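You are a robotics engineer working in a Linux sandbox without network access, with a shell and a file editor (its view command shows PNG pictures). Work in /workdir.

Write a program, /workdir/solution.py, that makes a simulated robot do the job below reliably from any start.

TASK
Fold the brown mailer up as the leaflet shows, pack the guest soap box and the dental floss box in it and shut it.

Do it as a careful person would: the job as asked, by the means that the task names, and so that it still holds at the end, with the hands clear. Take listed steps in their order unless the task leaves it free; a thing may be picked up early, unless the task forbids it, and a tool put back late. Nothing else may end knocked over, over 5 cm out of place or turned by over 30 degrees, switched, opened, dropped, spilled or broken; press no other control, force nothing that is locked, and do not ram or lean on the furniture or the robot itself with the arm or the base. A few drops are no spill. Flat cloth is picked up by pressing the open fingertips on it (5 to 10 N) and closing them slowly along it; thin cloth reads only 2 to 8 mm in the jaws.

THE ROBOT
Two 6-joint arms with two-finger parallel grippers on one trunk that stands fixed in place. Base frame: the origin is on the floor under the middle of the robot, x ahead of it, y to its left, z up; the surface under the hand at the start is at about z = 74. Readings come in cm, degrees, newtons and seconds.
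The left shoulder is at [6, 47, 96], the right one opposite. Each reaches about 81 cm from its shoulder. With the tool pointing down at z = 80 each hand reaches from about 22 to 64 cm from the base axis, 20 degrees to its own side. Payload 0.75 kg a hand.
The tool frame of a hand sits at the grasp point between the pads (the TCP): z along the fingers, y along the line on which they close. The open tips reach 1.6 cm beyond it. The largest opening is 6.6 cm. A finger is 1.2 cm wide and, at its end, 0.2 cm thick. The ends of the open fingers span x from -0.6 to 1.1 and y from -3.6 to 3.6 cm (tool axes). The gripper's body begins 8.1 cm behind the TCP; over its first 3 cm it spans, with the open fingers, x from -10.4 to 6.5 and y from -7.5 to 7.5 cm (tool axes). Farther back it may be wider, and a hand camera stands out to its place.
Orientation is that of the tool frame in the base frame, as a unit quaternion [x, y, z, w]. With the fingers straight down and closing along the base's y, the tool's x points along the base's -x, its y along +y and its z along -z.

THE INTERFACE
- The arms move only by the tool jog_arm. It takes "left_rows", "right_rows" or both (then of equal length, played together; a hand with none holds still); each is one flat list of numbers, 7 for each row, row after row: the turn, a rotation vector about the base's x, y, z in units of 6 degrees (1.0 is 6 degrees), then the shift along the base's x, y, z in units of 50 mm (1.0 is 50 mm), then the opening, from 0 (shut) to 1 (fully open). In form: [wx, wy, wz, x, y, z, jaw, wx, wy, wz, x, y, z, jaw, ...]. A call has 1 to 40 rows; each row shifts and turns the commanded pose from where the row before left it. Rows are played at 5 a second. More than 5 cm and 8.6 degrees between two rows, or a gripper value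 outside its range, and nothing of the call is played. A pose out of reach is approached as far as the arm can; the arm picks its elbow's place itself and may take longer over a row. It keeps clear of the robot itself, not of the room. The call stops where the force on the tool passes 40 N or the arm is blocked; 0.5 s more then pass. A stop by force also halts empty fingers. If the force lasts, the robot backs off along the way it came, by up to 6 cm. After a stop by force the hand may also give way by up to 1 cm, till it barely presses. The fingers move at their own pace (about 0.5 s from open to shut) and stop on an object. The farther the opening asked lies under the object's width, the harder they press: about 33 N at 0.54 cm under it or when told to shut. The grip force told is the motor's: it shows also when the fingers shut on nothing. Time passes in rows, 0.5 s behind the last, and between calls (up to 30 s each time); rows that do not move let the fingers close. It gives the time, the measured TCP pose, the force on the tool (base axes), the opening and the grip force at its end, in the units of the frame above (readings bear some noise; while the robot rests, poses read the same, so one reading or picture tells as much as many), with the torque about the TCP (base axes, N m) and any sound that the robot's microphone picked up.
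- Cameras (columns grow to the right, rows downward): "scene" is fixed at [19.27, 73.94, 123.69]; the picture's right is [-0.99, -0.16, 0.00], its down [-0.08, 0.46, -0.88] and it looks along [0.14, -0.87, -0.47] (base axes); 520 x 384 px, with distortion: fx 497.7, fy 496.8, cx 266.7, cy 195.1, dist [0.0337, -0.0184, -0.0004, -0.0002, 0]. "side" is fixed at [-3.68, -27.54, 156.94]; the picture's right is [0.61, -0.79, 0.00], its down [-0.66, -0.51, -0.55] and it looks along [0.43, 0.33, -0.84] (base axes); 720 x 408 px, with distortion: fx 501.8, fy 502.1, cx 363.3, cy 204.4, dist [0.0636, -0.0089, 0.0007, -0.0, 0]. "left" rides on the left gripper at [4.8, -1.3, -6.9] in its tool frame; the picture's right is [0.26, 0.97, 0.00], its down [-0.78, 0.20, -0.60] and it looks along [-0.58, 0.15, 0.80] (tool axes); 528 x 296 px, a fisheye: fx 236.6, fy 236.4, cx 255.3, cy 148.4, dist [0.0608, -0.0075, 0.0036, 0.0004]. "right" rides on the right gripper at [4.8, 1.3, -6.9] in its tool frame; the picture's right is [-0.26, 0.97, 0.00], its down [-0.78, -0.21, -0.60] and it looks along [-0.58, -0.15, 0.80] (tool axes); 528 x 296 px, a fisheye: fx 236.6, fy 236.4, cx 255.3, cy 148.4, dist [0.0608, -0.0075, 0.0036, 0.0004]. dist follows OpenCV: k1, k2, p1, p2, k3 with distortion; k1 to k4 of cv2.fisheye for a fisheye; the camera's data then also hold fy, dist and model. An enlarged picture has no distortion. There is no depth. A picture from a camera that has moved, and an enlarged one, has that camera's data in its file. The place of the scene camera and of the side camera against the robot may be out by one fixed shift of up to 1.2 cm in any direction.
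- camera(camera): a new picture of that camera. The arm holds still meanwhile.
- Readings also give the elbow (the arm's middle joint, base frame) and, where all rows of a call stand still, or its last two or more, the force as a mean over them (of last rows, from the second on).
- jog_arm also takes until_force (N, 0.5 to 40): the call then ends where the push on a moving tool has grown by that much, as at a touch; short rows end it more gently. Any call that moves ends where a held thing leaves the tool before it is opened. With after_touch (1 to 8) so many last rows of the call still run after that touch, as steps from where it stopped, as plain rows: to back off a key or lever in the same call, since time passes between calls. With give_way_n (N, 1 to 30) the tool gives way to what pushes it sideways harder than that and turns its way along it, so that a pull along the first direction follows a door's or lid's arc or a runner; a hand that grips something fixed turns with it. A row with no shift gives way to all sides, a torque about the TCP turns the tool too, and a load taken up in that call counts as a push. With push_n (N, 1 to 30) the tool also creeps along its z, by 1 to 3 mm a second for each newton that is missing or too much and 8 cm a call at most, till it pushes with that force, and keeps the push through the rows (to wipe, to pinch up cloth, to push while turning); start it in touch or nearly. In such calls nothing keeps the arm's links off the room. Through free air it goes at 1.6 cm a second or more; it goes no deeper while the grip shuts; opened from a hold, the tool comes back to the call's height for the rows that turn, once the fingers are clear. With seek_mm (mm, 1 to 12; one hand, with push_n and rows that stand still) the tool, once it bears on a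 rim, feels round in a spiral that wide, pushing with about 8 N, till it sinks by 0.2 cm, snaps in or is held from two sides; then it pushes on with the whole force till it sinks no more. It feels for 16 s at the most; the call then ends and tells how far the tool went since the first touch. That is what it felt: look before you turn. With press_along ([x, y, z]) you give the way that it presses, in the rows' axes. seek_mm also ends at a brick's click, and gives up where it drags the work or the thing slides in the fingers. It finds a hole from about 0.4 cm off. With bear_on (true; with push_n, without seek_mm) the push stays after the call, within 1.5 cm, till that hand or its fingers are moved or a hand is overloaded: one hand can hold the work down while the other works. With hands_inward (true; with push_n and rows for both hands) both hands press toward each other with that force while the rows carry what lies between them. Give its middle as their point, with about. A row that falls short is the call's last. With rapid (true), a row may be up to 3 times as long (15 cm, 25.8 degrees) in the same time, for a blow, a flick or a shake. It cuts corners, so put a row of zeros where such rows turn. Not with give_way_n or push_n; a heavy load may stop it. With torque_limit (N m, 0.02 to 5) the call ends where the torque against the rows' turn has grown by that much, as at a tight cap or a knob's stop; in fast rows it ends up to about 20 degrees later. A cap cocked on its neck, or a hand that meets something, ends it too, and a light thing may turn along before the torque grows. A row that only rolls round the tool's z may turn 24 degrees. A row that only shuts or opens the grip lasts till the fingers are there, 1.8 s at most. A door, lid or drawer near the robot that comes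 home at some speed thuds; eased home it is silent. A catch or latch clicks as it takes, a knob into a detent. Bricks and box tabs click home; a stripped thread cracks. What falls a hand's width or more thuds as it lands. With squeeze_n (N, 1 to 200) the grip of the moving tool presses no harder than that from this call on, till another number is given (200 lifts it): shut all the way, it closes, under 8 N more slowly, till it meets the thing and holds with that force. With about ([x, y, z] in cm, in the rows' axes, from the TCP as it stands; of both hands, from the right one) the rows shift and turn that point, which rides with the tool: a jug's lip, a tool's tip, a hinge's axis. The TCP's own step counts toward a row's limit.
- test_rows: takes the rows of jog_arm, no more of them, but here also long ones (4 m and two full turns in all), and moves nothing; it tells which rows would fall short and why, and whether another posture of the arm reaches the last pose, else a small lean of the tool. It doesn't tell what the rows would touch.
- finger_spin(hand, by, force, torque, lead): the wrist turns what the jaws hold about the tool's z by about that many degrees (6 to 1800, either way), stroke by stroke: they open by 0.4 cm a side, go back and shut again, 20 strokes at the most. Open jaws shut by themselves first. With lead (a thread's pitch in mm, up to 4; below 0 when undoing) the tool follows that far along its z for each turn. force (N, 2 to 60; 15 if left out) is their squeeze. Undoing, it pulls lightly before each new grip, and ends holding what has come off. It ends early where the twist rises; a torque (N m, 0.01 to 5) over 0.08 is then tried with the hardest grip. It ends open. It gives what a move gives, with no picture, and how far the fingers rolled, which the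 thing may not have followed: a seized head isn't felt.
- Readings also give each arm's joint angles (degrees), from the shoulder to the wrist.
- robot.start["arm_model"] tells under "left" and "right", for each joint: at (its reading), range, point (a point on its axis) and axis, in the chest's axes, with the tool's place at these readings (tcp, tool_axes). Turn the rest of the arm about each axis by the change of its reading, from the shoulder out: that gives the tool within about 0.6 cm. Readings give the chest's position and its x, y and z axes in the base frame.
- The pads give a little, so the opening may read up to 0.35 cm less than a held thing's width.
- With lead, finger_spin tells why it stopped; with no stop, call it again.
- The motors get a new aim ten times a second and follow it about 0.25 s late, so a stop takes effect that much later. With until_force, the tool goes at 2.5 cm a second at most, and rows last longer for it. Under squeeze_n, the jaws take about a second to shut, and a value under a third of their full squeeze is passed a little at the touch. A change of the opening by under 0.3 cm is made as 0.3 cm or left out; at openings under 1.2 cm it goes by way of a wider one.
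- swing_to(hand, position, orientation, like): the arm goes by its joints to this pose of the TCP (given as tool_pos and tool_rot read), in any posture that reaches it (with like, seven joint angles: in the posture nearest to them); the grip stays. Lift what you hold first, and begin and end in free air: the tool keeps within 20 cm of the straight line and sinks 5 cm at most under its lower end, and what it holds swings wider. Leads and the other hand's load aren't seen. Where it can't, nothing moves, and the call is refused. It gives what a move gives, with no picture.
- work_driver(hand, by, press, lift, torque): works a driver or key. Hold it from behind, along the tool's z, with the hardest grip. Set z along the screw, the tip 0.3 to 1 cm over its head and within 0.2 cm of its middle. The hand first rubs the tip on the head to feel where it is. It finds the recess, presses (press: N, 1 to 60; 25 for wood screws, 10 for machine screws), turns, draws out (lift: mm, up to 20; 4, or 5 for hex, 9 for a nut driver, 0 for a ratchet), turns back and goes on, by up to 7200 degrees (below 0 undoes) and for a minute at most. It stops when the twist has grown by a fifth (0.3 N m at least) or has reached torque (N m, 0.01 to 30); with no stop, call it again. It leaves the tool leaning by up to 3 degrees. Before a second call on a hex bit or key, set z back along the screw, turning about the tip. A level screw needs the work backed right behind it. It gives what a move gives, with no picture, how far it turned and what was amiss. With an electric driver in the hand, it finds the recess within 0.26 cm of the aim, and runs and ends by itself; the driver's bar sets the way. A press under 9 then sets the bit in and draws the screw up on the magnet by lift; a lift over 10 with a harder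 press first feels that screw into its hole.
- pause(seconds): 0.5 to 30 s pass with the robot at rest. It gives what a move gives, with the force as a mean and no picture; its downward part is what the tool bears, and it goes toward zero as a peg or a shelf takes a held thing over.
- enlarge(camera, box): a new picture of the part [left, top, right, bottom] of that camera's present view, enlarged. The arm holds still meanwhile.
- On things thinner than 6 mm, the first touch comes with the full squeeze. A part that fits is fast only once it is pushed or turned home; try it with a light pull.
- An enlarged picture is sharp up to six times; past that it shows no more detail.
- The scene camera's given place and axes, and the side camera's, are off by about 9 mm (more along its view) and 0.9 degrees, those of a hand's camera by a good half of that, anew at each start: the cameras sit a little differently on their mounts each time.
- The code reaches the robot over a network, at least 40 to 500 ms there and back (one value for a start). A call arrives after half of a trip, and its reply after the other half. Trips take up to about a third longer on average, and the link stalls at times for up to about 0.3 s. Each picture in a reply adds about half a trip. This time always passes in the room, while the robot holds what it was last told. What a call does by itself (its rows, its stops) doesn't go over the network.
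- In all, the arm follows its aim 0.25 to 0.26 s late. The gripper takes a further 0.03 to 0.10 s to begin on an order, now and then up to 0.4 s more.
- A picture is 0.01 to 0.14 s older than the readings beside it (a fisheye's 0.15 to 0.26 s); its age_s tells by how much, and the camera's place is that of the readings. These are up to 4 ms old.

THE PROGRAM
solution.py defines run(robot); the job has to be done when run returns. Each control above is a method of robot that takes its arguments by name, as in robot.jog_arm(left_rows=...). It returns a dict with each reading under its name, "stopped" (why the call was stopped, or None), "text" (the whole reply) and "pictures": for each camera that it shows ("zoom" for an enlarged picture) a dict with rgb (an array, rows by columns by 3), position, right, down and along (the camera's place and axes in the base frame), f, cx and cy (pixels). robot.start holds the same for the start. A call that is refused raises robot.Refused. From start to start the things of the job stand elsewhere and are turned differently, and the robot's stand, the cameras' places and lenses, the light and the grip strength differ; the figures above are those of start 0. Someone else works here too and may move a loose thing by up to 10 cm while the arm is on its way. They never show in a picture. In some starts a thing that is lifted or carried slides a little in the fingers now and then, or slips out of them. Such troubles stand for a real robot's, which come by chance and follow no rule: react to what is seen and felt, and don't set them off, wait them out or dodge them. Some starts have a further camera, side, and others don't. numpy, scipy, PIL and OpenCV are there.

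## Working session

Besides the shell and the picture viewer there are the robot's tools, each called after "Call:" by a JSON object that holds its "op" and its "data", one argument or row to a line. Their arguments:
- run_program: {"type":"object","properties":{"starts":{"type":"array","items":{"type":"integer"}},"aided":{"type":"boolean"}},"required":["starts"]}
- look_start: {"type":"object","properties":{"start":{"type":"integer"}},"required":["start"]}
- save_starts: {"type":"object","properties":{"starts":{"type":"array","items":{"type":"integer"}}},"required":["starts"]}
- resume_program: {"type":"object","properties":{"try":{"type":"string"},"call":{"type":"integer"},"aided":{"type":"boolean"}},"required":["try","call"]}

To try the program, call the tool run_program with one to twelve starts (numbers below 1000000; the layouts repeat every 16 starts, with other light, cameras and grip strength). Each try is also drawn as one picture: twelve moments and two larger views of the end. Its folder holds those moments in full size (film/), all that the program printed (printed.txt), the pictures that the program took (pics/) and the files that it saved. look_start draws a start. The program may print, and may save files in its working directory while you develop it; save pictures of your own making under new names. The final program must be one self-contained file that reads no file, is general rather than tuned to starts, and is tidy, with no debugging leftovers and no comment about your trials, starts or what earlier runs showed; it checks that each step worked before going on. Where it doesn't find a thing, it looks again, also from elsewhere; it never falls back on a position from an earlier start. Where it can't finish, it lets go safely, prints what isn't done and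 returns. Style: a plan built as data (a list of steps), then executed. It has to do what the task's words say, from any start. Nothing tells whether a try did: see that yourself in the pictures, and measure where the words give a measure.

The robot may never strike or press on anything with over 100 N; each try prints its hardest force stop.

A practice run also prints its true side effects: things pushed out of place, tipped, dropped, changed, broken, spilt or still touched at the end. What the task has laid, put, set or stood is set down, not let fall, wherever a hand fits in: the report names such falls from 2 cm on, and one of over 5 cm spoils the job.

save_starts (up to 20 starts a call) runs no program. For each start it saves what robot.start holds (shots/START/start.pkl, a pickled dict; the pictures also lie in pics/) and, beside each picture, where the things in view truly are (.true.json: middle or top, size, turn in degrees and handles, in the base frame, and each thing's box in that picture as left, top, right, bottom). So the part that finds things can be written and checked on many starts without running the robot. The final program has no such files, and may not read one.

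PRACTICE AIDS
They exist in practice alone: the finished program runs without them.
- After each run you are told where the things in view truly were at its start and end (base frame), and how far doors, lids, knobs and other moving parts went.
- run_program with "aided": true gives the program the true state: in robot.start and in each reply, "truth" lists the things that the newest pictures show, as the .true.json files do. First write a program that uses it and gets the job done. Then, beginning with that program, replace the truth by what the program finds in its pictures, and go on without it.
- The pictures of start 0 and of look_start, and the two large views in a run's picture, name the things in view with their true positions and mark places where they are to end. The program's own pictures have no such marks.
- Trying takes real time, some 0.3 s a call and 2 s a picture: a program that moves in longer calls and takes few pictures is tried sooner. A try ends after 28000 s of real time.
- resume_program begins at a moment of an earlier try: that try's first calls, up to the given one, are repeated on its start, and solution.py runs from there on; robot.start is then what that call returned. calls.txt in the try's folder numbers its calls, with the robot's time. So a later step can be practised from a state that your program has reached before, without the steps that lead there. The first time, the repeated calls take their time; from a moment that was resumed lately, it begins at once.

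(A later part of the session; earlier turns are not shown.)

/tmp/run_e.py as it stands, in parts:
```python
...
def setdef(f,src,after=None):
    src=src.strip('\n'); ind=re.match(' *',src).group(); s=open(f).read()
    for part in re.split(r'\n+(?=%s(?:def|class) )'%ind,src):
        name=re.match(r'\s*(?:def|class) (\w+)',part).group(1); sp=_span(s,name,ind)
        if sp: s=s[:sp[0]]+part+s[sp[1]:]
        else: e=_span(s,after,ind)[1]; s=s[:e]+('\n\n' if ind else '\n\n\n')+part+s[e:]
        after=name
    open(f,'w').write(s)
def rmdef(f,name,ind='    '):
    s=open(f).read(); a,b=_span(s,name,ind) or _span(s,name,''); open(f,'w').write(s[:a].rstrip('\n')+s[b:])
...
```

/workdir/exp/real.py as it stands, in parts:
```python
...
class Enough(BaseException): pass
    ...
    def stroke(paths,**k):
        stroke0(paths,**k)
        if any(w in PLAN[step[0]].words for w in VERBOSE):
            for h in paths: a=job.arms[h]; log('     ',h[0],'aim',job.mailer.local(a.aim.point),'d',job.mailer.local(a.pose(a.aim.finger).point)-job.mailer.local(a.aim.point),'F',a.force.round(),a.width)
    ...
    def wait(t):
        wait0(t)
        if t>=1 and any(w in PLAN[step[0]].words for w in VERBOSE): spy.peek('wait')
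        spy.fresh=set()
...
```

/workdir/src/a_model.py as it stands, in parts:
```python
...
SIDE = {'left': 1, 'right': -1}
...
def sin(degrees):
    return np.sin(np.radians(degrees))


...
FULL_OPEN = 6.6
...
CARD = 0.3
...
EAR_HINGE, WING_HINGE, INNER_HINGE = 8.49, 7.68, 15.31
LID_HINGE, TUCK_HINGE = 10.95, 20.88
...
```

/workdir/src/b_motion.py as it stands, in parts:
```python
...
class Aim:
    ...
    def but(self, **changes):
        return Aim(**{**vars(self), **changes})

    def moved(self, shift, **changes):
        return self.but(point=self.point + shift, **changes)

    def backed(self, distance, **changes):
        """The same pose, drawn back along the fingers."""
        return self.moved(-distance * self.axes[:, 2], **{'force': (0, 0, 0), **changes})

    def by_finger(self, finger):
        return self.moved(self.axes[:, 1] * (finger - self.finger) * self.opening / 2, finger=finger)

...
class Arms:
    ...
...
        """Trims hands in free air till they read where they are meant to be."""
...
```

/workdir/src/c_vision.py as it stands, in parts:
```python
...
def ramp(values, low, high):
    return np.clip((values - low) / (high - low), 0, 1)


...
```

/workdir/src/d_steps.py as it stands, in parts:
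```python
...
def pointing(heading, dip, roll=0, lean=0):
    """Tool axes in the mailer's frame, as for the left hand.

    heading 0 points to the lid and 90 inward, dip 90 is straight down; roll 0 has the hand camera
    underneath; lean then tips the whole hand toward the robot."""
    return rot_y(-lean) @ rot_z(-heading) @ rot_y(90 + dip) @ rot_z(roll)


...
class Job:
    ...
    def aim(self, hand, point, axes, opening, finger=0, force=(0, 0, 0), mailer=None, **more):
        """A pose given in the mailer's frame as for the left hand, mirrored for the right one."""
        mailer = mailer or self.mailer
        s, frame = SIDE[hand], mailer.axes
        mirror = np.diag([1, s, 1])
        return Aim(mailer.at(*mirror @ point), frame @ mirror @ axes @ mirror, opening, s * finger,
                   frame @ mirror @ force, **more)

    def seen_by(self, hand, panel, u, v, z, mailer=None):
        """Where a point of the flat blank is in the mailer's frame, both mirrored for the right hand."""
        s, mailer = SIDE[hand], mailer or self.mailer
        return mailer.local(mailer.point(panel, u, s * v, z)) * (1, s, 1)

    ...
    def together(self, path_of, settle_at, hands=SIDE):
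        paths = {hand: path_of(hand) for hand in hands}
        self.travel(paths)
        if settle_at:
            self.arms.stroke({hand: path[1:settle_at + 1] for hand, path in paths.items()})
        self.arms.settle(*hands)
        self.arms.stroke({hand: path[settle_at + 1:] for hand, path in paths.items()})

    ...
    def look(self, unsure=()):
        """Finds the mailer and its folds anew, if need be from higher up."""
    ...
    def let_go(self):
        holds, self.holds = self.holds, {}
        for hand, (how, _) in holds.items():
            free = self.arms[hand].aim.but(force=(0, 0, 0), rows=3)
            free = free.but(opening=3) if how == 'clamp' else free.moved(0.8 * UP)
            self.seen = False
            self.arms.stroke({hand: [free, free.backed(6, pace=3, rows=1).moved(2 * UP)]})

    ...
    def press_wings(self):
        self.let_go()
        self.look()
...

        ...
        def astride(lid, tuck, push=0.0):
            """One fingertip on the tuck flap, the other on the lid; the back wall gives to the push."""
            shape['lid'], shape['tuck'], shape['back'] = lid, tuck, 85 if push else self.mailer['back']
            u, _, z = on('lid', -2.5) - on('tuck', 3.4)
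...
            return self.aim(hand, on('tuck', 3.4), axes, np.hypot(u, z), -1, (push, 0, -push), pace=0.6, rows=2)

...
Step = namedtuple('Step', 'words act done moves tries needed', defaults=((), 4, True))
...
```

```bash
cd /workdir && sed -n 400,822p src/d_steps.py
```

```text
        """Lifts a flap off the table by a fingertip pushed on its edge, and lets it spring back part way."""
        held = self.arms[OTHER[hand]].aim
        touch = self.aim(hand, (*edge, 0.15), pointing(heading, 68, -90), 5.5, 1)
        ahead = unit(touch.axes[:, 2] * (1, 1, 0))

        def braced(path):
            self.arms.stroke({hand: path, OTHER[hand]: [held.but(force=held.force - 0.5 * aim.force * (1, 1, 0), rows=1)
                                                        for aim in path]})

        before = touch.moved(-0.6 * ahead)
        self.follow(hand, [before.moved(3 * UP), before.moved(0.8 * UP)], 1)
        braced([before.but(force=-6 * UP, rows=3), touch.but(force=5 * ahead - 5 * UP, rows=3),
                touch.but(force=push * ahead - 4.5 * UP, rows=5)])
        touch = touch.moved((self.arms[hand].pose(touch.finger).point - touch.point) * (1, 1, 0))
        path = []
        for a in np.linspace(0, angle, 8)[1:]:
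            along = ahead * cos(a) - UP * sin(a)
            path.append(touch.moved(length * (ahead - along), force=push * along, pace=0.5))
        braced(path + [path[-1].but(rows=8), path[3], path[3].moved(-1.5 * ahead, force=(0, 0, 0), rows=3)])

    def flick_ear(self, hand, wall):
        s = WALLS[wall]
        self.hold(OTHER[hand], 'pin', (7.5 * s + 2.75, 4), (90, 60), 5.5)
        self.flick(hand, (7.5 * s, 13.2), 90, 4.7)
        self.mailer[f'{hand} {wall} ear'] = 14

    def raise_wall(self, wall):
        self.let_go()
        self.look()
        s, start, shape = WALLS[wall], max(self.mailer[wall], 0), self.mailer.copy()
        flat = start < 22
        dip, most, rest = (3, 59, 31) if flat else (27, 164, 88)
        place = self.mailer.state[:3]
        goal = place * (1, 1, 0) if flat else self.places['box']

        def at(hand, angle, opening=0, finger=0, down=0, carried=0, **more):
            ear = f'{hand} {wall} ear'
            shape.state[:3] = place + carried * (goal - place)
            shape[wall], shape[ear] = angle, 43 if flat else np.interp(angle, (35, 90, 164), (28, -8, -38))
            point = self.seen_by(hand, ear, s * (HALF_DEPTH + 3.1), EAR_HINGE + 1.8, CARD / 2, shape)
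            axes = pointing(90 - s * shape[ear], dip, 0, s * (angle - 90))
            return self.aim(hand, point, axes, opening, finger, -down * UP, shape, **more)

        def fold(hand):
            path = slide_in(at(hand, 0, 3.6, s).backed(5.9), 2.4) if start < 12 else \
                [at(hand, start, 5).backed(distance) for distance in (8, 5, 2.5, 0)]
            path += [at(hand, start, rows=6), at(hand, start, rows=2)]
            for part in np.linspace(0, 1, 11)[1:]:
                angle = start + part * (most - start)
                path.append(at(hand, angle, down=angle / 40, carried=ramp(part, 0.2, 0.8)))
            return path

        def release(hand):
            free = at(hand, rest, 4, carried=1, rows=3)
            return [at(hand, angle, down=2, carried=1) for angle in np.linspace(most, rest, 5)[1:]] \
                + [free.but(opening=0, rows=4), free, free.backed(6, pace=2.5)]

        self.together(fold, 1)
        self.arms.wait(9)
        self.arms.stroke({hand: release(hand) for hand in SIDE})
        self.mailer = shape

    def fold_ear(self, hand, wall):
        """Pushes an ear far in with one finger, while the other backs the wall from outside."""
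        self.hold(OTHER[hand], *INSIDE_PIN)
        s, ear = WALLS[wall], f'{hand} {wall} ear'
        start = min(self.mailer[ear], 60)

        def at(angle, behind=0.15, **more):
            along = np.interp(angle, (0, 60, 140), (3.6, 3.4, 3.9))
            shape = self.mailer.but({wall: 90, ear: angle})
            point = self.seen_by(hand, ear, s * (HALF_DEPTH + 2.7), EAR_HINGE + along, CARD / 2 - behind, shape)
            span = HALF_DEPTH + CARD / 2 - s * point[0] + np.interp(angle, (100, 122), (1.2, 0.1))
            return self.aim(hand, point, pointing(90 - 3 * s, 25), span * ramp(angle, 30, 75), -s, **{'pace': 0.7, **more})

        path = [at(start, 2).backed(4), at(start, 2, pace=1.5)]
        self.follow(hand, path + [at(angle) for angle in np.linspace(start + 10, 148, 10)], 1)
        self.arms.wait(7)
        self.arms.stroke({hand: [at(122), at(100), at(85), at(75).backed(4, pace=2)]})
        self.mailer[ear] = 84

    def flick_side(self, hand):
        self.hold(OTHER[hand], *INSIDE_PIN)
        self.flick(hand, (0.1, 21), 90, 5.7)
        self.mailer = self.mailer.but({hand + ' outer': 5, hand + ' top': 1, hand + ' inner': 1})

    def raise_side(self, hand):
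        """Slides the lower fingertip under a side's lifted edge and stands the side up for a while."""
        self.hold(OTHER[hand], 'clamp')

        def at(v, z, **more):
            return self.aim(hand, (-2.2, v, z), pointing(90, 34, -90), FULL_OPEN, 1, **more)

        arc = [at(HALF_WIDTH + radius * cos(angle) + CARD, radius * sin(angle), pace=1.2)
               for angle, radius in [(8, 10.2), (18, 9.7), (35, 9.5), (52, 9.5), (70, 9.5), (90, 9.5)]]
        self.follow(hand, slide_in(at(22.2, 0), 2) + arc, 1)
        self.arms.wait(2)
        self.arms.stroke({hand: arc[:1:-1] + [arc[2].backed(4)]})
        self.mailer[hand + ' outer'] = 38

    def over_side(self, hand, v, z, dip=90, lean=26, opening=0, finger=-1, **more):
        """A pose astride a side wall, leaning away from the lid; finger -1 is the inner one."""
        axes = pointing(90, dip, -90) @ rot_y(-lean)
        return self.aim(hand, (-0.8, v, z), axes, opening, finger, **{'pace': 0.8, **more})

    def roll_side(self, hand):
        """Rolls a raised side over the ears and pinches it, so that its tab comes into the slot."""
        self.hold(OTHER[hand], 'clamp')
        names, at = [f'{hand} {name}' for name in ROLL], partial(self.over_side, hand)
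        outer, curl = self.mailer[names[0]], self.mailer[names[1]] + self.mailer[names[2]]

        def outside(panel, v, outer, curl=0):
            top = min(0.6 * curl, 88)
            shape = self.mailer.but(dict(zip(names, (outer, top, curl - top))))
            return self.seen_by(hand, f'{hand} {panel}', 0, v, -0.1, shape)[1:]

        def on(outer, curl, radius, dip=90, lean=26):
            v, z = outside('inner', INNER_HINGE + radius, outer, curl)
            return at(v, z, dip, lean, (np.interp(curl, (20, 90, 130), (12, 10.6, 9.3)) - v) / sin(dip) * (outer > 80))

        def behind(outer):
            return at(*outside('outer', HALF_WIDTH + 4.3, outer), max(outer - 26, 28), np.interp(outer, (70, 90), (5, 12)),
                      FULL_OPEN, 1)

        if outer > 75:
            path = [at(4.5, z, opening=5.5) for z in (9, 7, 2)]
        elif curl > 60:
            path = [behind(outer - 15).backed(7)] + [behind(angle) for angle in np.linspace(outer - 15, 90, 4)] \
                + [at(9, 4.4, dip, lean, opening, 1, force=(0, -push, 0), rows=4)
                   for dip, lean, opening, push in [(66, 16, 6, 3.5), (73, 22, 4.8, 3), (77, 26, 4.1, 1.5)]]
        else:
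            path = [on(15, 0, 4, 48, 5).backed(3), on(22, 0, 4, 48, 5), on(40, 5, 4, 48, 5), on(58, 7, 4, 52, 5),
                    on(72, 9, 3.5, 60, 5), on(86, 20, 3, 66, 10), on(90, 45, 2.8, 68, 16), on(90, 68, 2.8, 72, 22),
                    on(90, 90, 2.8, 74), on(90, 110, 2.8, 76)]
        if outer <= 75:
            path += [on(90, 130, 3.4, 80), on(90, 142, 4.4, 86), on(90, 152, 5.2)]
        pinch = at(8.5, 0.9, finger=0, rows=5)
        if outer <= 84:
            self.secured[hand], self.arms.heard = 0, ''
        self.follow(hand, path + [on(90, 165, 5.3), pinch, pinch], 1)
        self.arms[hand].squeeze = SLIDING_SQUEEZE
        self.arms.stroke({hand: [pinch, pinch.but(force=-14 * UP, rows=7)]})
        self.arms[hand].squeeze = FULL_SQUEEZE
        free = pinch.but(opening=2.4, rows=3)
        self.arms.stroke({hand: [free.but(opening=0.8, force=-6 * UP), free, free.backed(7)]})
        self.mailer = self.mailer.but(dict.fromkeys(names, 90))
        self.latch_side(hand, outer > 84)

    def latch_side(self, hand, stood):
        """Presses on a rolled side till its tab clicks; one that stands through three such tries also counts."""
        if 'click' not in self.arms.heard:
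            over = self.over_side(hand, 8.25, 7.3, opening=0.35, finger=0, rows=3)
            self.arms.stroke({hand: [over]})
            self.arms.settle(hand)
            press = over.moved(-1.2 * UP, force=-15 * UP, rows=2)
            self.arms.stroke({hand: [press, press.but(rows=4), over]})
        self.arms.stroke({hand: [self.over_side(hand, 12, 11, 80, pace=3)]})
        self.secured[hand] += 1 if 'click' in self.arms.heard else 0.5 * stood

    def fold_tuck(self):
        """Grips the tuck flap and turns it forward."""
        hand = self.hand_for_lid()
        shape, start = self.mailer.copy(), self.mailer['tuck']

        def at(angle, opening=0, **more):
            shape['tuck'] = angle
            point = self.seen_by(hand, 'tuck', TUCK_HINGE + 3.4, 5.3, CARD / 2, shape)
            axes = pointing(90, 18, 0, shape['back'] + shape['lid'] + angle - 90)
            return self.aim(hand, point, axes, opening, **more)

        self.follow(hand, [at(start, 4).backed(6), at(start, 4), at(start, rows=5)]
                    + [at(angle) for angle in np.linspace(start, 118, 9)], 0)
        self.arms.wait(1)
        self.arms.stroke({hand: [at(100), at(84), at(68), at(68, 3, rows=3), at(68, 3).backed(7, pace=2.5)]})
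        self.mailer['tuck'] = 62

    def bend_wings(self):
        """Grips both lid wings and turns them forward."""
        self.let_go()
        self.look()
        shape = self.mailer.copy()

        def at(hand, angle, opening=0, **more):
            wing = hand + ' wing'
            shape[wing] = angle
            point = self.seen_by(hand, wing, LID_HINGE + 5.6, WING_HINGE + 2.4, CARD / 2, shape)
            return self.aim(hand, point, pointing(90 - angle, 15, 0, shape['back'] + shape['lid'] - 90), opening, **more)

        def fold(hand):
            start = self.mailer[hand + ' wing']
            return [at(hand, start, 4.5).backed(7), at(hand, start, 4.5), at(hand, start, rows=6)] \
                + [at(hand, angle) for angle in np.linspace(start, 86, 7)]

        self.together(fold, 0)
        self.arms.wait(3)
        self.arms.stroke({hand: [at(hand, 66), at(hand, 48), at(hand, 48, 4, rows=3), at(hand, 48, 4).backed(6, pace=2.5)]
                          for hand in SIDE})
        self.mailer['left wing'] = self.mailer['right wing'] = 45

    def press_flaps(self, flaps, hinge, span, dip, most, rest):
        """Each hand pushes its flap on toward the lid, and pinches its edge against the lid so that it stays square."""
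        axes = pointing(90, dip, 0, self.mailer['back'] + self.mailer['lid'] - 90)

        def at(hand, angle, behind=0.15, **more):
            part = np.interp(angle, (110, 135), (0.75, 1))
            spot, shape = hinge + part * vec(*span), self.mailer.but({flaps[hand]: angle})
            opening = part * max(span) * sin(angle) + CARD + np.interp(angle, (125, 150), (1, 0))
            return self.aim(hand, self.seen_by(hand, flaps[hand], *spot, CARD / 2 - behind, shape), axes, opening, -1,
                            **{'pace': 0.8, **more}).backed(-1.3 * ramp(angle, 130, 150))

        def fold(hand):
            start = self.mailer[flaps[hand]]
            return [at(hand, start, 1).backed(6), at(hand, start, 1, pace=1.5)] \
                + [at(hand, angle) for angle in np.linspace(start, most, 12)]

        def release(hand):
            pinch = at(hand, most).by_finger(SIDE[hand])
            free = pinch.moved(0.5 * SIDE[hand] * pinch.axes[:, 1], opening=FULL_OPEN, rows=8)
            return [free, free.but(rows=2), free.backed(11, pace=2)]

        self.together(fold, 1, flaps)
        self.arms.wait(7)
        self.arms.stroke({hand: release(hand) for hand in flaps})
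        self.mailer = self.mailer.but(dict.fromkeys(flaps.values(), rest))

    def press_tuck(self):
        dip = np.interp(self.mailer['lid'], (10, 30), (58, 76))
        self.press_flaps({self.hand_for_lid(): 'tuck'}, (TUCK_HINGE, 2.5), (5.16, 0), dip, 152, 86)

    def press_wings(self):
        self.let_go()
        self.look()
        self.press_flaps({hand: hand + ' wing' for hand in SIDE}, (LID_HINGE + 5.6, WING_HINGE), (0, 4.9), 15, 165, 95)

    def steady(self, hand):
        """Presses on the top of a side wall; the lower fingertip, set against the wall, places the upper one."""
        on = self.aim(hand, (-0.8, 8.05, 6.1), pointing(90, 27, -90), 1.5, -1, -18 * UP, rows=4)
        above = on.moved(0.65 * UP, force=(0, 0, 0), pace=0.6)
        beside = above.moved(2 * SIDE[hand] * self.mailer.axes[:, 1])
        return [beside.backed(3), beside, above, on]

    def hand_for_lid(self):
        """Has the farther hand steady the mailer, and names the other one."""
        holder = next(iter(self.holds), OTHER[self.nearer_hand(self.mailer.at(0, 0, 0))])
        self.hold(holder, 'steady')
        return OTHER[holder]

    def lower_lid(self):
        hand = self.hand_for_lid()
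        shape, start = self.mailer.copy(), self.mailer['lid']

        def at(angle, behind=0.15, **more):
            shape['lid'] = angle
            point = self.seen_by(hand, 'lid', TUCK_HINGE - 1.8, 1.5, CARD / 2 - behind, shape)
            return self.aim(hand, point, pointing(90, 40, 180, np.interp(angle, (0, 70), (-28, 0))), 0, **{'pace': 1, **more})

        self.follow(hand, [at(start, 2).backed(5), at(start, 2)] + [at(angle) for angle in np.linspace(start, 70, 8)], 1)
        self.arms.wait(3)
        self.arms.stroke({hand: [at(55), at(40), at(30), at(30).backed(5, pace=2)]})
        self.mailer['lid'] = 38

    def shut_lid(self):
        hand = self.hand_for_lid()
        shape, lid, tuck = self.mailer.copy(), self.mailer['lid'], self.mailer['tuck']

        def on(panel, u):
            return self.seen_by(hand, panel, TUCK_HINGE + u, 0, -0.15, shape)

        def astride(lid, tuck, push=0.0):
            """One fingertip on the tuck flap, the other on the lid; the back wall gives to the push."""
            shape['lid'], shape['tuck'], shape['back'] = lid, tuck, 85 if push else self.mailer['back']
            u, _, z = on('lid', -2.5) - on('tuck', 3.4)
            axes = pointing(90, 66, 0, np.degrees(np.arctan2(z, u)))
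            return self.aim(hand, on('tuck', 3.4), axes, np.hypot(u, z), -1, (push, 0, -push), pace=0.6, rows=2)

        def atop(lid, press=3.0, **more):
            shape['lid'], shape['back'] = lid, 87
            return self.aim(hand, on('lid', -2.5), pointing(90, 66, 0, 10), 5, 1, -press * UP, pace=0.6, **more)

        touch = astride(lid, tuck)
        self.follow(hand, [touch.backed(6), touch.backed(1.2, pace=1.5), touch, astride(lid + 4, (tuck + 112) / 2, 2),
                           astride(lid + 9, 112, 4), astride(57, 114, 4)], 1)
        self.arms.settle(hand)
        self.arms.stroke({hand: [astride(64, 113, 4), astride(72, 110, 4)]})
        self.arms.settle(hand)
        self.arms.stroke({hand: [atop(71, rows=6), atop(80), atop(90)]})
        self.arms.stroke({hand: [atop(94, 14, rows=5)]})
        self.arms.stroke({hand: [atop(85, 0), atop(85, 0).backed(8, pace=2)]})
        self.mailer['lid'] = self.mailer['tuck'] = 90
        self.let_go()

    # -------- what counts as done

    def is_surveyed(self):
        return bool(self.places)

    def is_within(self, place):
        return bool(np.all(np.abs(self.mailer.local(place)[:2]) < (HALF_DEPTH, HALF_WIDTH)))

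    def is_by_the_lid(self, place):
        return self.mailer['back'] > 20 and np.linalg.norm(self.mailer.local(place)) < 27

    def is_aside(self, name):
        """Whether a good lies out of the hands' way and within easy reach."""
        if name not in self.goods:
            return False
        place = self.goods[name].place
        return all(abs(place[1] - y) > ELBOW_ROOM for _, y, _ in self.places.values()) and place[0] > 26 \
            and np.linalg.norm((place - shoulder(self.nearer_hand(place)))[:2]) < 56.5

    def is_cleared(self, name):
        return self.is_tray() or self.is_aside(name)

    def is_lined_up(self):
        if not self.places:
            return False
        off = self.mailer.state[:3] - self.work_place()
        begun = self.mailer.state[3:].max() > 7
        return self.is_shut() or max(np.hypot(*off[:2]), abs(off[2]) / 2.5) < (3.5 if begun else 1.8)

    def is_flicked(self, hand, wall):
        return self.mailer[f'{hand} {wall} ear'] > 7 or self.mailer[wall] > 12

    def is_lifted(self, wall):
        return self.mailer[wall] >= 22

    def is_upright(self, wall):
        return self.mailer[wall] > 80 or any(self.mailer[f'{hand} {wall} ear'] > 45 for hand in SIDE)

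    def is_turned_in(self, hand, wall):
        return self.mailer[f'{hand} {wall} ear'] > 70 or self.mailer[hand + ' outer'] > 30

    def is_curled(self, hand):
        return self.seen_by(hand, hand + ' inner', 0, 20.85, 0)[2] > 0.8 or self.mailer[hand + ' outer'] > 30

    def is_rolled(self, hand):
        return self.secured[hand] >= 1 and self.mailer[hand + ' outer'] > 75

    def is_tray(self):
        return all(map(self.is_rolled, SIDE))

    def is_packed(self, name):
        return name in self.packed

    def is_folded(self, degrees, *creases):
        return all(self.mailer[crease] > degrees for crease in creases) or self.is_shut()

    def is_square(self, *wings):
        return self.is_folded(76 if self.mailer['lid'] > 28 else 87, *wings)

    def is_shut(self):
        return self.mailer['lid'] > 84


def panel_points(outline, gap=1.5):
    """Points spread over a panel."""
    low, high = outline.min(0), outline.max(0)
    grid = corners(*[np.linspace(a, b, int((b - a) / gap) + 2) for a, b in zip(low, high)], (CARD / 2,))
    inside = [cv2.pointPolygonTest(outline.astype(np.float32), tuple(p[:2]), True) > -0.2 for p in grid]
    return np.vstack([grid[inside], np.c_[outline, np.full(len(outline), CARD / 2)]])


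PANEL_POINTS = {name: panel_points(panel['outline']) for name, panel in PANELS.items()}


# ---------------------------------------------------------------- the plan

# act and done are a method of Job with its arguments; moves names the parts to look at afterwards.
# A step that is not needed is left as it is once its tries are used up.
Step = namedtuple('Step', 'words act done moves tries needed', defaults=((), 4, True))


def make_plan():
    plan = [Step('find the mailer', (Job.survey,), (Job.is_surveyed,))]
    plan += [Step(f'slide the {name} aside', (Job.set_aside, name), (Job.is_cleared, name), tries=3, needed=False)
             for name in GOODS]
    plan += [Step('line the mailer up', (Job.line_up,), (Job.is_lined_up,), tries=10, needed=False)]
    for wall in WALLS:
        plan += [Step(f'lift the {hand} {wall} ear', (Job.flick_ear, hand, wall), (Job.is_flicked, hand, wall),
                      [f'{hand} {wall} ear'], 6) for hand in SIDE]
        moves = [wall] + [f'{hand} {wall} ear' for hand in SIDE]
        plan += [Step(f'lift the {wall} wall', (Job.raise_wall, wall), (Job.is_lifted, wall), moves),
                 Step(f'stand the {wall} wall up', (Job.raise_wall, wall), (Job.is_folded, 72, wall), moves),
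                 Step(f'square the {wall} wall', (Job.raise_wall, wall), (Job.is_upright, wall), moves, 1, False)]
    for hand in ('right', 'left'):
        plan += [Step(f'turn the {hand} {wall} ear in', (Job.fold_ear, hand, wall), (Job.is_turned_in, hand, wall),
                      [f'{hand} {wall} ear']) for wall in ('front', 'back')]
        plan += [Step(f'lift the {hand} side', (Job.flick_side, hand), (Job.is_curled, hand), [hand + ' outer'], 6)]
    for hand in SIDE:
        plan += [Step(f'raise the {hand} side', (Job.raise_side, hand), (Job.is_folded, 24, hand + ' outer'), [hand], 5),
                 Step(f'roll the {hand} side in', (Job.roll_side, hand), (Job.is_rolled, hand), [hand], 6)]
    plan += [Step(f'pack the {name}', (Job.pack, name), (Job.is_packed, name), tries=7) for name in GOODS]
    wings = [hand + ' wing' for hand in SIDE]
    return plan + [Step('bend the tuck flap', (Job.fold_tuck,), (Job.is_folded, 30, 'tuck'), ['tuck']),
                   Step('square the tuck flap', (Job.press_tuck,), (Job.is_folded, 68, 'tuck'), ['tuck']),
                   Step('bend the wings', (Job.bend_wings,), (Job.is_folded, 30, *wings), wings),
                   Step('square the wings', (Job.press_wings,), (Job.is_square, *wings), wings),
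                   Step('lower the lid', (Job.lower_lid,), (Job.is_folded, 28, 'lid'), ['lid']),
                   Step('shut the lid', (Job.shut_lid,), (Job.is_shut,), ['lid', 'tuck'], 5)]


def work(job, plan):
    """Always does the first step that is not done, and looks at what came of it."""
    tried = Counter()
    while True:
        left = [step for step in plan
                if not step.done[0](job, *step.done[1:]) and (step.needed or tried[step.words] < step.tries)]
        if not left or tried[left[0].words] == left[0].tries:
            return left
        step = left[0]
        tried[step.words] += 1
        job.attempt(step)


def run(robot):
    job = Job(robot)
    for hand in SIDE:
        job.arms.anchor(hand)
    left = work(job, make_plan())
    with suppress(Failed, robot.Refused):
        job.let_go()
        job.stand_by(*SIDE)
    print('Not done: ' + ', '.join(step.words for step in left if step.needed) if left else 'The mailer is packed and shut.')
```

```bash
cd /workdir && cat src/b_motion.py
```

```text
# ---------------------------------------------------------------- moving the arms

SLACK = vec(0.08, 0.73, 0.46, 0.2, 0.2, 0.2)          # degrees a joint trails its command
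GIVE = vec(0.68, 0.21, 0.25, 0.6, 0.3, 1.5)           # degrees a joint gives per N m
ROW_SHIFT, ROW_TURN = 4.95, 8.5
FULL_SQUEEZE, GENTLE_SQUEEZE, SLIDING_SQUEEZE = 200, 10, 6


class Bumped(Failed):
    """A move was stopped by force."""


class Aim:
    """A pose for a hand: where a fingertip (finger +1 or -1) or the point between both (0) is to be.

    force is what the hand is to exert there, pace the cm per row on the way, rows the least rows."""

    def __init__(self, point, axes, opening, finger=0, force=(0, 0, 0), pace=1.5, rows=1):
        self.point, self.axes, self.opening, self.finger = vec(*point), axes, opening, finger
        self.force, self.pace, self.rows = vec(*force), pace, rows

    def tcp(self):
        return self.point - self.axes @ (TIP + (0, self.finger * self.opening / 2, 0))

    def but(self, **changes):
        return Aim(**{**vars(self), **changes})

    def moved(self, shift, **changes):
        return self.but(point=self.point + shift, **changes)

    def backed(self, distance, **changes):
        """The same pose, drawn back along the fingers."""
        return self.moved(-distance * self.axes[:, 2], **{'force': (0, 0, 0), **changes})

    def by_finger(self, finger):
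        return self.moved(self.axes[:, 1] * (finger - self.finger) * self.opening / 2, finger=finger)

    def rows_to(self, goal):
        start = self.by_finger(goal.finger)
        angle = np.linalg.norm(to_rotvec(goal.axes @ self.axes.T))
        return int(np.ceil(max(np.linalg.norm(goal.point - start.point) / goal.pace, angle / 6.5, goal.rows) - 1e-6))

    def toward(self, goal, part):
        start = self.by_finger(goal.finger)
        return goal.but(axes=from_rotvec(part * to_rotvec(goal.axes @ self.axes.T)) @ self.axes,
                        **{key: (1 - part) * getattr(start, key) + part * getattr(goal, key)
                           for key in ('point', 'opening', 'force')})


def hand_balls(hand, opening):
    """Balls (x, y, z, radius) in the tool frame that cover a hand and its wrist."""
    w = opening / 2
    balls = [(5.4, -1.4 * SIDE[hand], -8.3, 1.8), (-9.8, 0, -11.6, 3.3), (-6, 0, -11.6, 3.3),
             (-0.5, 0, -12, 4.3), (-0.5, 0, -16, 4.3), (0, 0, -20, 4.3)]
    for s in (1, -1):
        balls += [(0.3, s * (w + 0.2), 1.0, 0.8), (0.2, s * (w + 0.6), -0.8, 1.6), (0, s * (w + 1.2), -3.2, 2.5),
                  (0, s * (w + 1.7), -6, 3.0), (-0.2, s * 3.0, -9.2, 2.5), (-0.2, s * 6.0, -9.2, 2.5)]
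    return np.array(balls)


class Arm:
    """Turns true poses into rows, allowing for the joints' offsets, slack, sag and give."""

    def __init__(self, hand, reply):
        self.hand = hand
        self.offsets = np.zeros(6)
        self.trim = np.zeros(6)
        self.sense = np.zeros(6)
        self.squeeze = FULL_SQUEEZE
        self.read(reply)
        self.forget_command()

    def read(self, reply):
        hand = self.hand
        self.tcp = np.array(reply[hand + '_tool_pos'])
        self.tool = Rotation.from_quat(reply[hand + '_tool_rot']).as_matrix()
        self.force = np.array(reply[hand + '_wrist_force'])
        self.width = reply[hand + '_grip_width']
        q = np.delete(reply[hand + '_joint angles'], 2)
        position, tool, axes, places = forward(hand, q)
        slopes = np.vstack([np.radians(np.cross(axes, position - places)).T * 8, axes.T * 0.8, np.eye(6)])
        misfit = np.r_[(self.tcp - position) * 8, to_rotvec(self.tool @ tool.T) * 0.8, np.zeros(6)]
        self.reading = q + np.linalg.lstsq(slopes, misfit, rcond=None)[0]

    @property
    def joints(self):
        return self.reading + self.offsets

    def pose(self, finger=0, q=None):
        """Where the hand truly is, or would be at joint angles q."""
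        position, tool = forward(self.hand, self.joints if q is None else q)[:2]
        return Aim(position + tool @ TIP, tool, self.width).by_finger(finger)

    def forget_command(self, q=None):
        """Takes the arm to be commanded to true joint angles q, or to where it stands."""
        self.wanted = self.joints if q is None else q
        self.aim, self.goal = self.pose(q=self.wanted), self.wanted - self.offsets
        self.trim, self.sense = np.zeros(6), np.zeros(6)
        self.command = forward(self.hand, self.goal - self.sag(self.goal))[:2]

    def correct(self, offsets):
        """Takes new joint offsets, without moving."""
        self.wanted = self.wanted + offsets - self.offsets
        self.offsets = offsets
        self.aim = self.pose(q=self.wanted)

    def sag(self, q):
        _, tool, _, places = forward(self.hand, q)
        elbow, wrist = places[2:4] - places[0]
        moment = (0.82 * elbow + 1.25 * wrist + 7.2 * tool[:, 2])[:2] @ unit(wrist[:2]) * 0.0981
        return vec(0, 0.195 * moment, 0, 0, 0, 0)

    def solve(self, aim, like):
        """The joint angles for a pose that lie nearest to like, and how far they are from possible."""
        sets, short = inverse(self.hand, aim.tcp(), aim.axes)
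        q = min((like + wrap(q - like) for q in sets), key=lambda q: np.abs(q - like).sum())
        return q, short + np.abs(q - np.clip(q, JOINT_LOW, JOINT_HIGH)).max() / 10

    def strain(self, aims, like):
        """How far from possible it is to go through some poses, beginning with joint angles near like."""
        q, worst = self.solve(aims[0], like)
        for before, after in zip(aims, aims[1:]):
            for part in (0.33, 0.67, 1):
                q, excess = self.solve(before.toward(after, part), q)
                worst = max(worst, excess)
        return worst

    def posture(self, aims):
        """The joint angles at the first pose from which all the others are best reached in one go."""
        return min(inverse(self.hand, aims[0].tcp(), aims[0].axes)[0], key=lambda q: 1000 * self.strain(aims, q)
                   + np.abs(q - self.wanted).max() + 120 * (q[4] * self.wanted[4] < 0))

    def row(self, q, opening, force):
        """The row that brings the true joint angles to q, pressing with force."""
        position, tool, axes, places = forward(self.hand, q)
        torque = np.cross(axes, position + tool @ TIP - places) @ force / 100
        goal = q - self.offsets + self.trim
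        self.sense = np.clip(self.sense + (goal - self.goal) / 0.08, -1, 1)
        self.wanted, self.goal = q, goal
        position, tool = forward(self.hand, goal + GIVE * torque + SLACK * self.sense - self.sag(q))[:2]
        shift, spin = position - self.command[0], to_rotvec(tool @ self.command[1].T)
        part = 1 / max(1, np.linalg.norm(shift) / ROW_SHIFT, np.linalg.norm(spin) / ROW_TURN)
        self.behind = part < 1
        self.command = (self.command[0] + part * shift, from_rotvec(part * spin) @ self.command[1])
        return [*(part * spin / 6), *(part * shift / 5), np.clip(opening / FULL_OPEN, 0, 1)]

    def balls(self, q, opening):
        position, tool, _, places = forward(self.hand, q)
        balls = hand_balls(self.hand, opening)
        balls[:, :3] = balls[:, :3] @ tool.T + position
        return np.vstack([balls, [(*(places[3] + part * (places[2] - places[3])), 4) for part in (0.2, 0.4, 0.6)]])


def apart(balls, others):
    """For each of some balls, the gap to the nearest of some others."""
    return (np.linalg.norm(balls[:, None, :3] - others[None, :, :3], axis=2) - others[:, 3]).min(1) - balls[:, 3]


def clearance(balls, others):
    """The least gap between some balls and other balls, the table and the robot's own deck."""
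    deck = np.hypot(np.maximum(balls[:, 0] - 17.5, 0), np.maximum(balls[:, 2] - 84.5, 0))
    return min(apart(balls, others).min(), (np.minimum(deck, balls[:, 2] - TABLE) - balls[:, 3]).min())


class Arms:
    """Both arms: straight strokes through poses, and free travel that keeps clear of things."""

    def __init__(self, robot):
        self.robot = robot
        self.arms = {hand: Arm(hand, robot.start) for hand in SIDE}
        self.heard = ''

    def __getitem__(self, hand):
        return self.arms[hand]

    def take(self, reply):
        self.heard += reply['text']
        for arm in self.arms.values():
            arm.read(reply)

    def wait(self, seconds):
        self.take(self.robot.pause(seconds=seconds))

    def anchor(self, hand, q=None):
        """Rows only add to the commanded pose; this sets it outright, by the joints: to q or to where the hand is."""
        arm = self[hand]
        arm.forget_command(q)
        self.take(self.robot.swing_to(hand=hand, position=arm.command[0].tolist(),
                                      orientation=Rotation.from_matrix(arm.command[1]).as_quat().tolist(),
                                      like=np.insert(arm.goal, 2, 0).tolist()))

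    def play(self, tracks, **options):
        """Plays, for each hand, a list of (joint angles, opening, force)."""
        done = 0
        while done < max(map(len, tracks.values())) or any(self[hand].behind for hand in tracks):
            rows, count = {hand + '_rows': [] for hand in tracks}, 0
            while count < 40 and (done + count < max(map(len, tracks.values()))
                                  or any(self[hand].behind for hand in tracks)):
                for hand, track in tracks.items():
                    rows[hand + '_rows'] += map(float, self[hand].row(*track[min(done + count, len(track) - 1)]))
                count += 1
            reply = self.robot.jog_arm(**rows, squeeze_n=min(self[hand].squeeze for hand in tracks), **options)
            self.take(reply)
            if reply['stopped']:
                meant = {hand: (arm.aim, arm.wanted) for hand, arm in self.arms.items()}
                for arm in self.arms.values():
                    arm.forget_command()
                if 'left the tool' not in reply['stopped']:
                    raise Bumped(reply['stopped'])
                count = min(count, int(re.search(r'row (\d+)|$', reply['stopped'])[1] or count))
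                for hand, (aim, wanted) in meant.items():
                    self[hand].aim = aim
                    tracks.setdefault(hand, [(wanted, aim.opening, aim.force)])
            elif 'out of reach' in reply['text']:
                if max(map(float, re.findall(r'short by ([\d.]+) cm', reply['text'])), default=9) > 1.5:
                    for hand in tracks:
                        self.anchor(hand)
                    raise Bumped('a pose was out of reach')
                for hand in tracks:
                    aim = self[hand].aim
                    self.anchor(hand, self[hand].wanted)
                    self[hand].aim = aim
            done += count

    def stroke(self, paths, **options):
        """Moves hands in straight lines through their poses, keeping in step pose by pose."""
        tracks = {hand: [] for hand in paths}
        for index in range(max(map(len, paths.values()))):
            goals = {hand: path[min(index, len(path) - 1)] for hand, path in paths.items()}
            count = max(self[hand].aim.rows_to(goals[hand]) for hand, path in paths.items() if index < len(path))
            for hand, goal in goals.items():
                arm, track = self[hand], tracks[hand]
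                for k in range(count):
                    aim = arm.aim.toward(goal, (k + 1) / count)
                    track.append((arm.solve(aim, track[-1][0] if track else arm.wanted)[0], aim.opening, aim.force))
                arm.aim = goal
        self.play(tracks, **options)

    def settle(self, *hands, within=0.15):
        """Trims hands in free air till they read where they are meant to be."""
        for _ in range(2):
            off = [hand for hand in hands
                   if np.linalg.norm(self[hand].pose(self[hand].aim.finger).point - self[hand].aim.point) > within]
            if not off:
                break
            for hand in off:
                error = self[hand].wanted - self[hand].joints
                self[hand].trim += 0.7 * np.clip(error, -1, 1) * (np.abs(error) > (0.06, 0.06, 0.1, 0.25, 0.15, 0.4))
            self.stroke({hand: [self[hand].aim.but(rows=1)] for hand in off})

    def route(self, hand, goal, opening, obstacles):
        """A joint path from where the hand is to the joint angles goal, bowed as far as it needs to keep clear."""
        arm = self[hand]
        start = arm.wanted
        ends = [forward(hand, q)[3][3] for q in (start, goal)]
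        widest = max(opening, arm.aim.opening)
        need = min(2.0, *(clearance(arm.balls(q, widest), obstacles) - 0.3 for q in (start, goal)))

        def joints_at(part, bow):
            wrist = ends[0] + part * (ends[1] - ends[0]) + bow * min(1, 1.6 * sin(180 * part))
            late = np.clip((part - 0.15) / 0.7, 0, 1) if bow.any() else part
            return np.r_[inverse(hand, wrist + WRIST_TO_TCP * UP, np.eye(3))[0][0][:3],
                         (start + late * (goal - start))[3:]]

        best = None
        for back, out, up in [(0, 0, 0), (0, 0, 4), (0, 4, 4), (0, 0, 9), (0, 8, 8), (4, 4, 14), (0, 14, 14),
                              (6, 10, 22), (0, 20, 24)]:
            bow = vec(-back, SIDE[hand] * out, up)
            gap = min(clearance(arm.balls(joints_at(part, bow), widest), obstacles) for part in np.linspace(0, 1, 25))
            if best is None or gap > best[0]:
                best = (gap, bow)
            if gap >= need:
                break
        parts = np.linspace(0, 1, 41)
        path = [joints_at(part, best[1]) for part in parts]
        poses = [forward(hand, q)[:2] for q in path]
        effort = np.cumsum([0] + [max(np.linalg.norm(b[0] - a[0]) / 4, np.linalg.norm(to_rotvec(b[1] @ a[1].T)) / 7.8,
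                                      np.abs(q - p).max() / 12, 1e-6)
                                  for a, b, p, q in zip(poses, poses[1:], path, path[1:])])
        steps = np.linspace(0, effort[-1], int(effort[-1]) + 2)[1:]
        return [joints_at(part, best[1]) for part in np.interp(steps, effort, parts)]

    def travel(self, paths, obstacles):
        """Takes hands through free air to the first pose of their paths; in turn if they would meet on the way."""
        goals = {hand: self[hand].posture(path) for hand, path in paths.items()}

        def way(hand, other_at):
            near = np.vstack([obstacles, self[OTHER[hand]].balls(other_at, self[OTHER[hand]].aim.opening)])
            return self.route(hand, goals[hand], paths[hand][0].opening, near)

        def gap(legs):
            at, gaps = {hand: self[hand].wanted for hand in SIDE}, [1.5]
            for leg in legs:
                for k in range(max(map(len, leg.values()))):
                    at.update({hand: route[min(k, len(route) - 1)] for hand, route in leg.items()})
                    gaps.append(apart(*(self[hand].balls(at[hand], FULL_OPEN) for hand in SIDE)).min())
            return min(gaps)

        choices = [[{hand: way(hand, goals.get(OTHER[hand], self[OTHER[hand]].wanted)) for hand in paths}]]
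        if len(paths) == 2 and gap(choices[0]) < 1.5:
            choices += [[{hand: way(hand, self[OTHER[hand]].wanted)}, {OTHER[hand]: choices[0][0][OTHER[hand]]}]
                        for hand in SIDE]
        for leg in max(choices, key=gap):
            self.cross(leg, {hand: path[0].opening for hand, path in paths.items()})
        for hand, path in paths.items():
            self[hand].aim = path[0]

    def cross(self, routes, openings):
        """Plays joint paths; where a wrist passes through straight, which rows cannot steer, it goes by its joints."""
        while routes:
            count = min((k for route in routes.values() for k, q in enumerate(route) if abs(q[4]) < 10), default=999)
            for hand in routes:
                self[hand].trim = np.zeros(6)
            if count:
                self.play({hand: [(q, openings[hand], np.zeros(3)) for q in route[:count]] for hand, route in routes.items()})
            routes = {hand: route[count:] for hand, route in routes.items() if route[count:]}
            for hand, route in list(routes.items()):
                if abs(route[0][4]) < 10:
                    past = min([k for k, q in enumerate(route) if abs(q[4]) >= 10] + [len(route) - 1, 4])
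                    self.anchor(hand, route[past])
                    routes[hand] = route[past + 1:]
            routes = {hand: route for hand, route in routes.items() if route}
```

```bash
cd /workdir && cp -r src keep/src_062 && tools/e <<'EOF'
rmdef(D,'press_tuck')
rmdef(D,'press_flaps')
setdef(D,'''    def press_wings(self):
        """Pushes each wing on toward the lid, and pinches its edge against the lid so that it stays square."""
        self.let_go()
        self.look()
        axes = pointing(90, 15, 0, self.mailer['back'] + self.mailer['lid'] - 90)

        def at(hand, angle, behind=0.15, **more):
            wing, out = hand + ' wing', np.interp(angle, (110, 135), (3.7, 4.9))
            point = self.seen_by(hand, wing, LID_HINGE + 5.6, WING_HINGE + out, CARD / 2 - behind,
                                 self.mailer.but({wing: angle}))
            opening = out * sin(angle) + CARD + np.interp(angle, (125, 150), (1, 0))
            return self.aim(hand, point, axes, opening, -1, **{'pace': 0.8, **more}).backed(-1.3 * ramp(angle, 130, 150))

        def fold(hand):
            start = self.mailer[hand + ' wing']
            return [at(hand, start, 1).backed(6), at(hand, start, 1, pace=1.5)] \\
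                + [at(hand, angle) for angle in np.linspace(start, 165, 12)]

        def release(hand):
            pinch = at(hand, 165).by_finger(SIDE[hand])
            free = pinch.moved(0.5 * SIDE[hand] * pinch.axes[:, 1], opening=FULL_OPEN, rows=8)
            return [free, free.but(rows=2), free.backed(11, pace=2)]

        self.together(fold, 1)
        self.arms.wait(7)
        self.arms.stroke({hand: release(hand) for hand in SIDE})
        self.mailer['left wing'] = self.mailer['right wing'] = 95
''')
sub(D,'''    def together(self, path_of, settle_at, hands=SIDE):
        paths = {hand: path_of(hand) for hand in hands}''','''    def together(self, path_of, settle_at):
        paths = {hand: path_of(hand) for hand in SIDE}''')
sub(D,'self.arms.settle(*hands)','self.arms.settle(*SIDE)')
sub(D,'''                   Step('square the tuck flap', (Job.press_tuck,), (Job.is_folded, 68, 'tuck'), ['tuck']),
''','')
sub(D,'''astride(lid + 4, (tuck + 112) / 2, 2),
                           astride(lid + 9, 112, 4), astride(57, 114, 4)], 1)''','''astride(min(lid + 4, 51), (tuck + 112) / 2, 2),
                           astride(min(lid + 9, 52), 112, 4), astride(57, 114, 4)], 1)''')
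EOF
cat sim/dev.py | head -80; cat tools/mk.py
```

```text
# dev.py FROM TO [seed=..] [film=n] [view=az,el;az,el] [t=a,b] [half=..] [at=u,v,z] [P overrides]
import sys,os,pickle
sys.path.insert(0,'/workdir/sim')
from lsim import *
np.set_printoptions(precision=1,suppress=True,linewidth=200)
for f in('b_motion','c_vision','d_steps'): exec(compile(open(f'/workdir/src/{f}.py').read(),f'/workdir/src/{f}.py','exec'))
class Eyes:
    def __init__(s,robot,arms): s.sim=robot
    def view(s,h): return None
    def track(s,m=None,*a,**k):
        m=Mailer(0,0,0); m.state=s.sim.truth()+s.sim.rng.normal(0,1,3+len(CREASES))*np.r_[.08,.08,.3,[1.5]*len(CREASES)]*s.sim.noise; return m,1
    def spot(s,hand,n,near=None): t=s.sim.item(n.split()[1]); t=t[[0,1,3]]+s.sim.rng.normal(0,1,3)*(.1,.1,1.5)*s.sim.noise; return Good(n,(*t[:2],TABLE if near is None else near[2]),t[2])
def _survey(s):
    s.mailer=s.eyes.track()[0]; s.room=np.full(GRID.shape[:2],20,np.float32); s.goods={n:s.eyes.spot(0,n) for n in GOODS}; s.places={'blank':vec(s.robot.P.get('X',33),0,0),'box':vec(41,0,0)}
    s.secured=Counter({h:1 for h in SIDE if s.mailer[h+' outer']>80}); s.packed={n:0 for n in GOODS if s.robot.P.get('packed')}
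Job.survey=_survey; PLAN=make_plan()
def short(t): return 'M %.1f %.1f %.0f | '%tuple(t[:3])+' '.join('%s=%.0f'%(''.join(w[0] for w in n.split()) if ' ' in n else n,a) for n,a in zip(CREASES,t[3:]) if abs(a)>2.5)
def state(job): return pickle.dumps(({h:vars(a) for h,a in job.arms.arms.items()},{k:v for k,v in vars(job).items() if k not in('arms','eyes','robot')}))
def restore(job,z):
    A,J=pickle.loads(z)
    for h in SIDE: vars(job.arms[h]).update(A[h])
    vars(job).update(J)
AB={(''.join(w[0] for w in n.split()) if ' ' in n else n):n for n in CREASES}
def setup(sim,init):
    init=dict(init); a=sim.m.joint('m').qposadr[0]; N=sim.rng.normal(0,1,3)*sim.noise
    x,y,h=init.pop('x',39.5)+N[0]*.7,init.pop('y',0)+N[1]*.7,np.radians(init.pop('h',0)+N[2]*2); sim.d.qpos[a:a+7]=(x/100,y/100,.7401,np.cos(h/2),0,0,np.sin(h/2))
    for n,v in init.items():
        for nn in([n] if n in AB else ['l'+n,'r'+n]):
            j=sim.m.joint(AB[nn]).qposadr[0]; q,r=v if isinstance(v,tuple) else [v+sim.rng.normal(0,1.5)*sim.noise]*2; sim.d.qpos[j]=np.radians(q); sim.m.qpos_spring[j]=np.radians(r)
    sim.wait(0.5); sim.film=[]
def go(a,b,seed=0,noise=1,save=True,quiet=False,layout=-1,init=None,**kw):
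    sim=Sim(layout,seed,noise,**kw); job=Job(sim)
    if init: setup(sim,init); job.survey()
    elif a>0: z=pickle.load(open(f'/workdir/sim/snap{a}.pkl','rb')); sim.load(z[0]); restore(job,z[1])
    for i in range(a,b+1):
        st=PLAN[i]; sim.tag='%d'%i; n0=len(sim.film)
        try: st.act[0](job,*st.act[1:]); job.seen=False; i<b and job.look()
        except Failed as e: print('FAILED',i,repr(e)); b=-1
        if not quiet:
            print(i,st.words,'t=%.0f'%sim.d.time,short(sim.truth()),*([sim.item(n) for n in('soap','floss') if n in st.words]))
            if len(sim.film)>n0:
                T=np.degrees([f[2][sim.ha] for f in sim.film[n0:]]); print('     max',short(np.r_[0,0,0,T.max(0)*(T.max(0)>T[-1]+8)])[13:],end=' |')
            print('    ','; '.join('%s/%s %.0fN@%.0f'%(k[1],k[2],v[1],v[0]) for k,v in sim.events.items() if k[0]==sim.tag).replace('left','L').replace('right','R').replace('_finger','f'))
        if b<0: break
        if save: pickle.dump((sim.save(),state(job)),open(f'/workdir/sim/snap{i+1}.pkl','wb'))
    return sim,job
def film(sim,n,views,t=None,half=17,at=(0,0,6),cols=6,W=230,H=200):
    F=[f for f in sim.film if t is None or t[0]<=f[0]<=t[1]]; a=sim.m.joint('m').qposadr[0]
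    Q=np.array([f[2] for f in F]); e=np.cumsum(np.r_[0,np.abs(np.diff(Q[:,sim.ha],axis=0)).max(1).clip(0,0.1)+0.1*np.abs(np.diff(Q[:,:16],axis=0)).max(1)+1e-5])
    cells=[]
    for k in np.searchsorted(e,np.linspace(e[-1]/n/2,e[-1],n)):
        f=F[min(k,len(F)-1)]; im=np.vstack([sim.render(f[2],np.r_[f[2][a:a+2]*100,74]+at,az,el,half,W,H) for az,el in views]); cv2.putText(im,'%s %.1f'%(f[1],f[0]),(3,12),0,0.4,(200,0,0),1); im[:,-1]=255; im[-2:]=255; cells.append(im)
    while len(cells)%cols: cells.append(cells[0]*0)
    cv2.imwrite('/workdir/view/a.png',np.vstack([np.hstack(cells[i:i+cols]) for i in range(0,len(cells),cols)])[...,::-1])
def trace(sim,h,t0,t1,every=1):
    d=mujoco.MjData(sim.m); last=None
    for t,tag,q in [f for f in sim.film if t0<=f[0]<=t1][::every]:
        if last is not None and np.abs(q-last).max()<2e-3: continue
        last=q; d.qpos[:]=q; mujoco.mj_kinematics(sim.m,d); b=d.body('bottom'); B=b.xmat.reshape(3,3); yaw=np.degrees(np.arctan2(B[1,0],B[0,0]))
        T=[((d.body(h+'_finger%d'%i).xpos*100+d.body(h+'_hand').xmat.reshape(3,3)@TIP-np.r_[b.xpos[:2]*100,74])@rot_z(yaw)) for i in(0,1)]
        print('%.1f'%t,*['(%.2f %.2f %.2f)'%tuple(x) for x in T[:1+(np.linalg.norm(T[0]-T[1])>.2)]],short(np.r_[b.xpos[:2]*100,yaw,np.degrees(q[sim.ha])*(np.abs(q[sim.ha]-sim.film[0][2][sim.ha])>.05)]),'tilt %.0f'%np.degrees(np.arccos(min(1,B[2,2]))) if B[2,2]<.9995 else '')
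if __name__=='__main__':
    kw={k:eval('dict(%s)'%v if k=='init' else v) for k,v in(x.split('=',1) for x in sys.argv[3:])}; fk={k:kw.pop(k) for k in('t','half','at','cols','W','H') if k in kw}; n=kw.pop('film',0); views=np.reshape(kw.pop('view',(200,30)),(-1,2)); seeds=kw.pop('seeds',None); tr=kw.pop('tr',None)
    a,b=int(sys.argv[1]),int(sys.argv[2])
    if seeds:
        from multiprocessing import Pool
        def one(sd):
            sim,job=go(a,b,seed=sd,save=False,quiet=True,**kw); bad=[k for k,v in sim.events.items() if 'STOP' in k or 'LIMIT' in k[2] or (not any('finger' in x for x in k) and v[1]>3)]
            return '%d k%.2f f%.2f c%.2f t%.2f '%(sd,*[sim.P[k] for k in('k','mu_f','mu_c','mu_t')])+(short(sim.truth()) if 'pack' not in PLAN[b].words else short(sim.truth())[:16]+str([(job.mailer.local(sim.item(n)[:3]).round(1).tolist(),int(sim.item(n)[3])) for n in('soap','floss')]))+' '+' '.join('/'.join(k)[:30] for k in bad)
        for r in Pool(2).imap(one,range(1,seeds+1)): print(r)
    else:
        sim,job=go(a,b,save=kw.pop('save','seed' not in kw),**kw)
        if tr: trace(sim,['right','left'][tr[0]],*tr[1:])
        if n: film(sim,n,views,**fk)
# mk.py FIRST LAST [run-folder to resume from] [truth=0]
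import sys,base64,pickle,glob
a=[x for x in sys.argv[1:] if '=' not in x]; kw=dict(x.split('=') for x in sys.argv[1:] if '=' in x)
src=''.join(open(f).read() for f in sorted(glob.glob('/workdir/src/[a-d]_*.py'))); state=''
if len(a)>2:
    d=sorted(glob.glob(f'/workdir/runs/{a[2]}*'))[0]; b=open(f'{d}/state{a[0]}.pkl','rb').read(); state=base64.b64encode(b).decode(); print('resume',d.split('/')[-1],'call',pickle.loads(b)[3]['n'])
extra=open(kw['extra']).read() if 'extra' in kw else ''
open('/workdir/solution.py','w').write(src+f'\nVERBOSE={[w for w in kw.get("v","").split(",") if w]}\nFIRST,LAST,MOST,STATE={a[0]},{a[1]},{kw.get("most",3)},{state!r}\n'+open('/workdir/exp/real.py').read()+extra)
```

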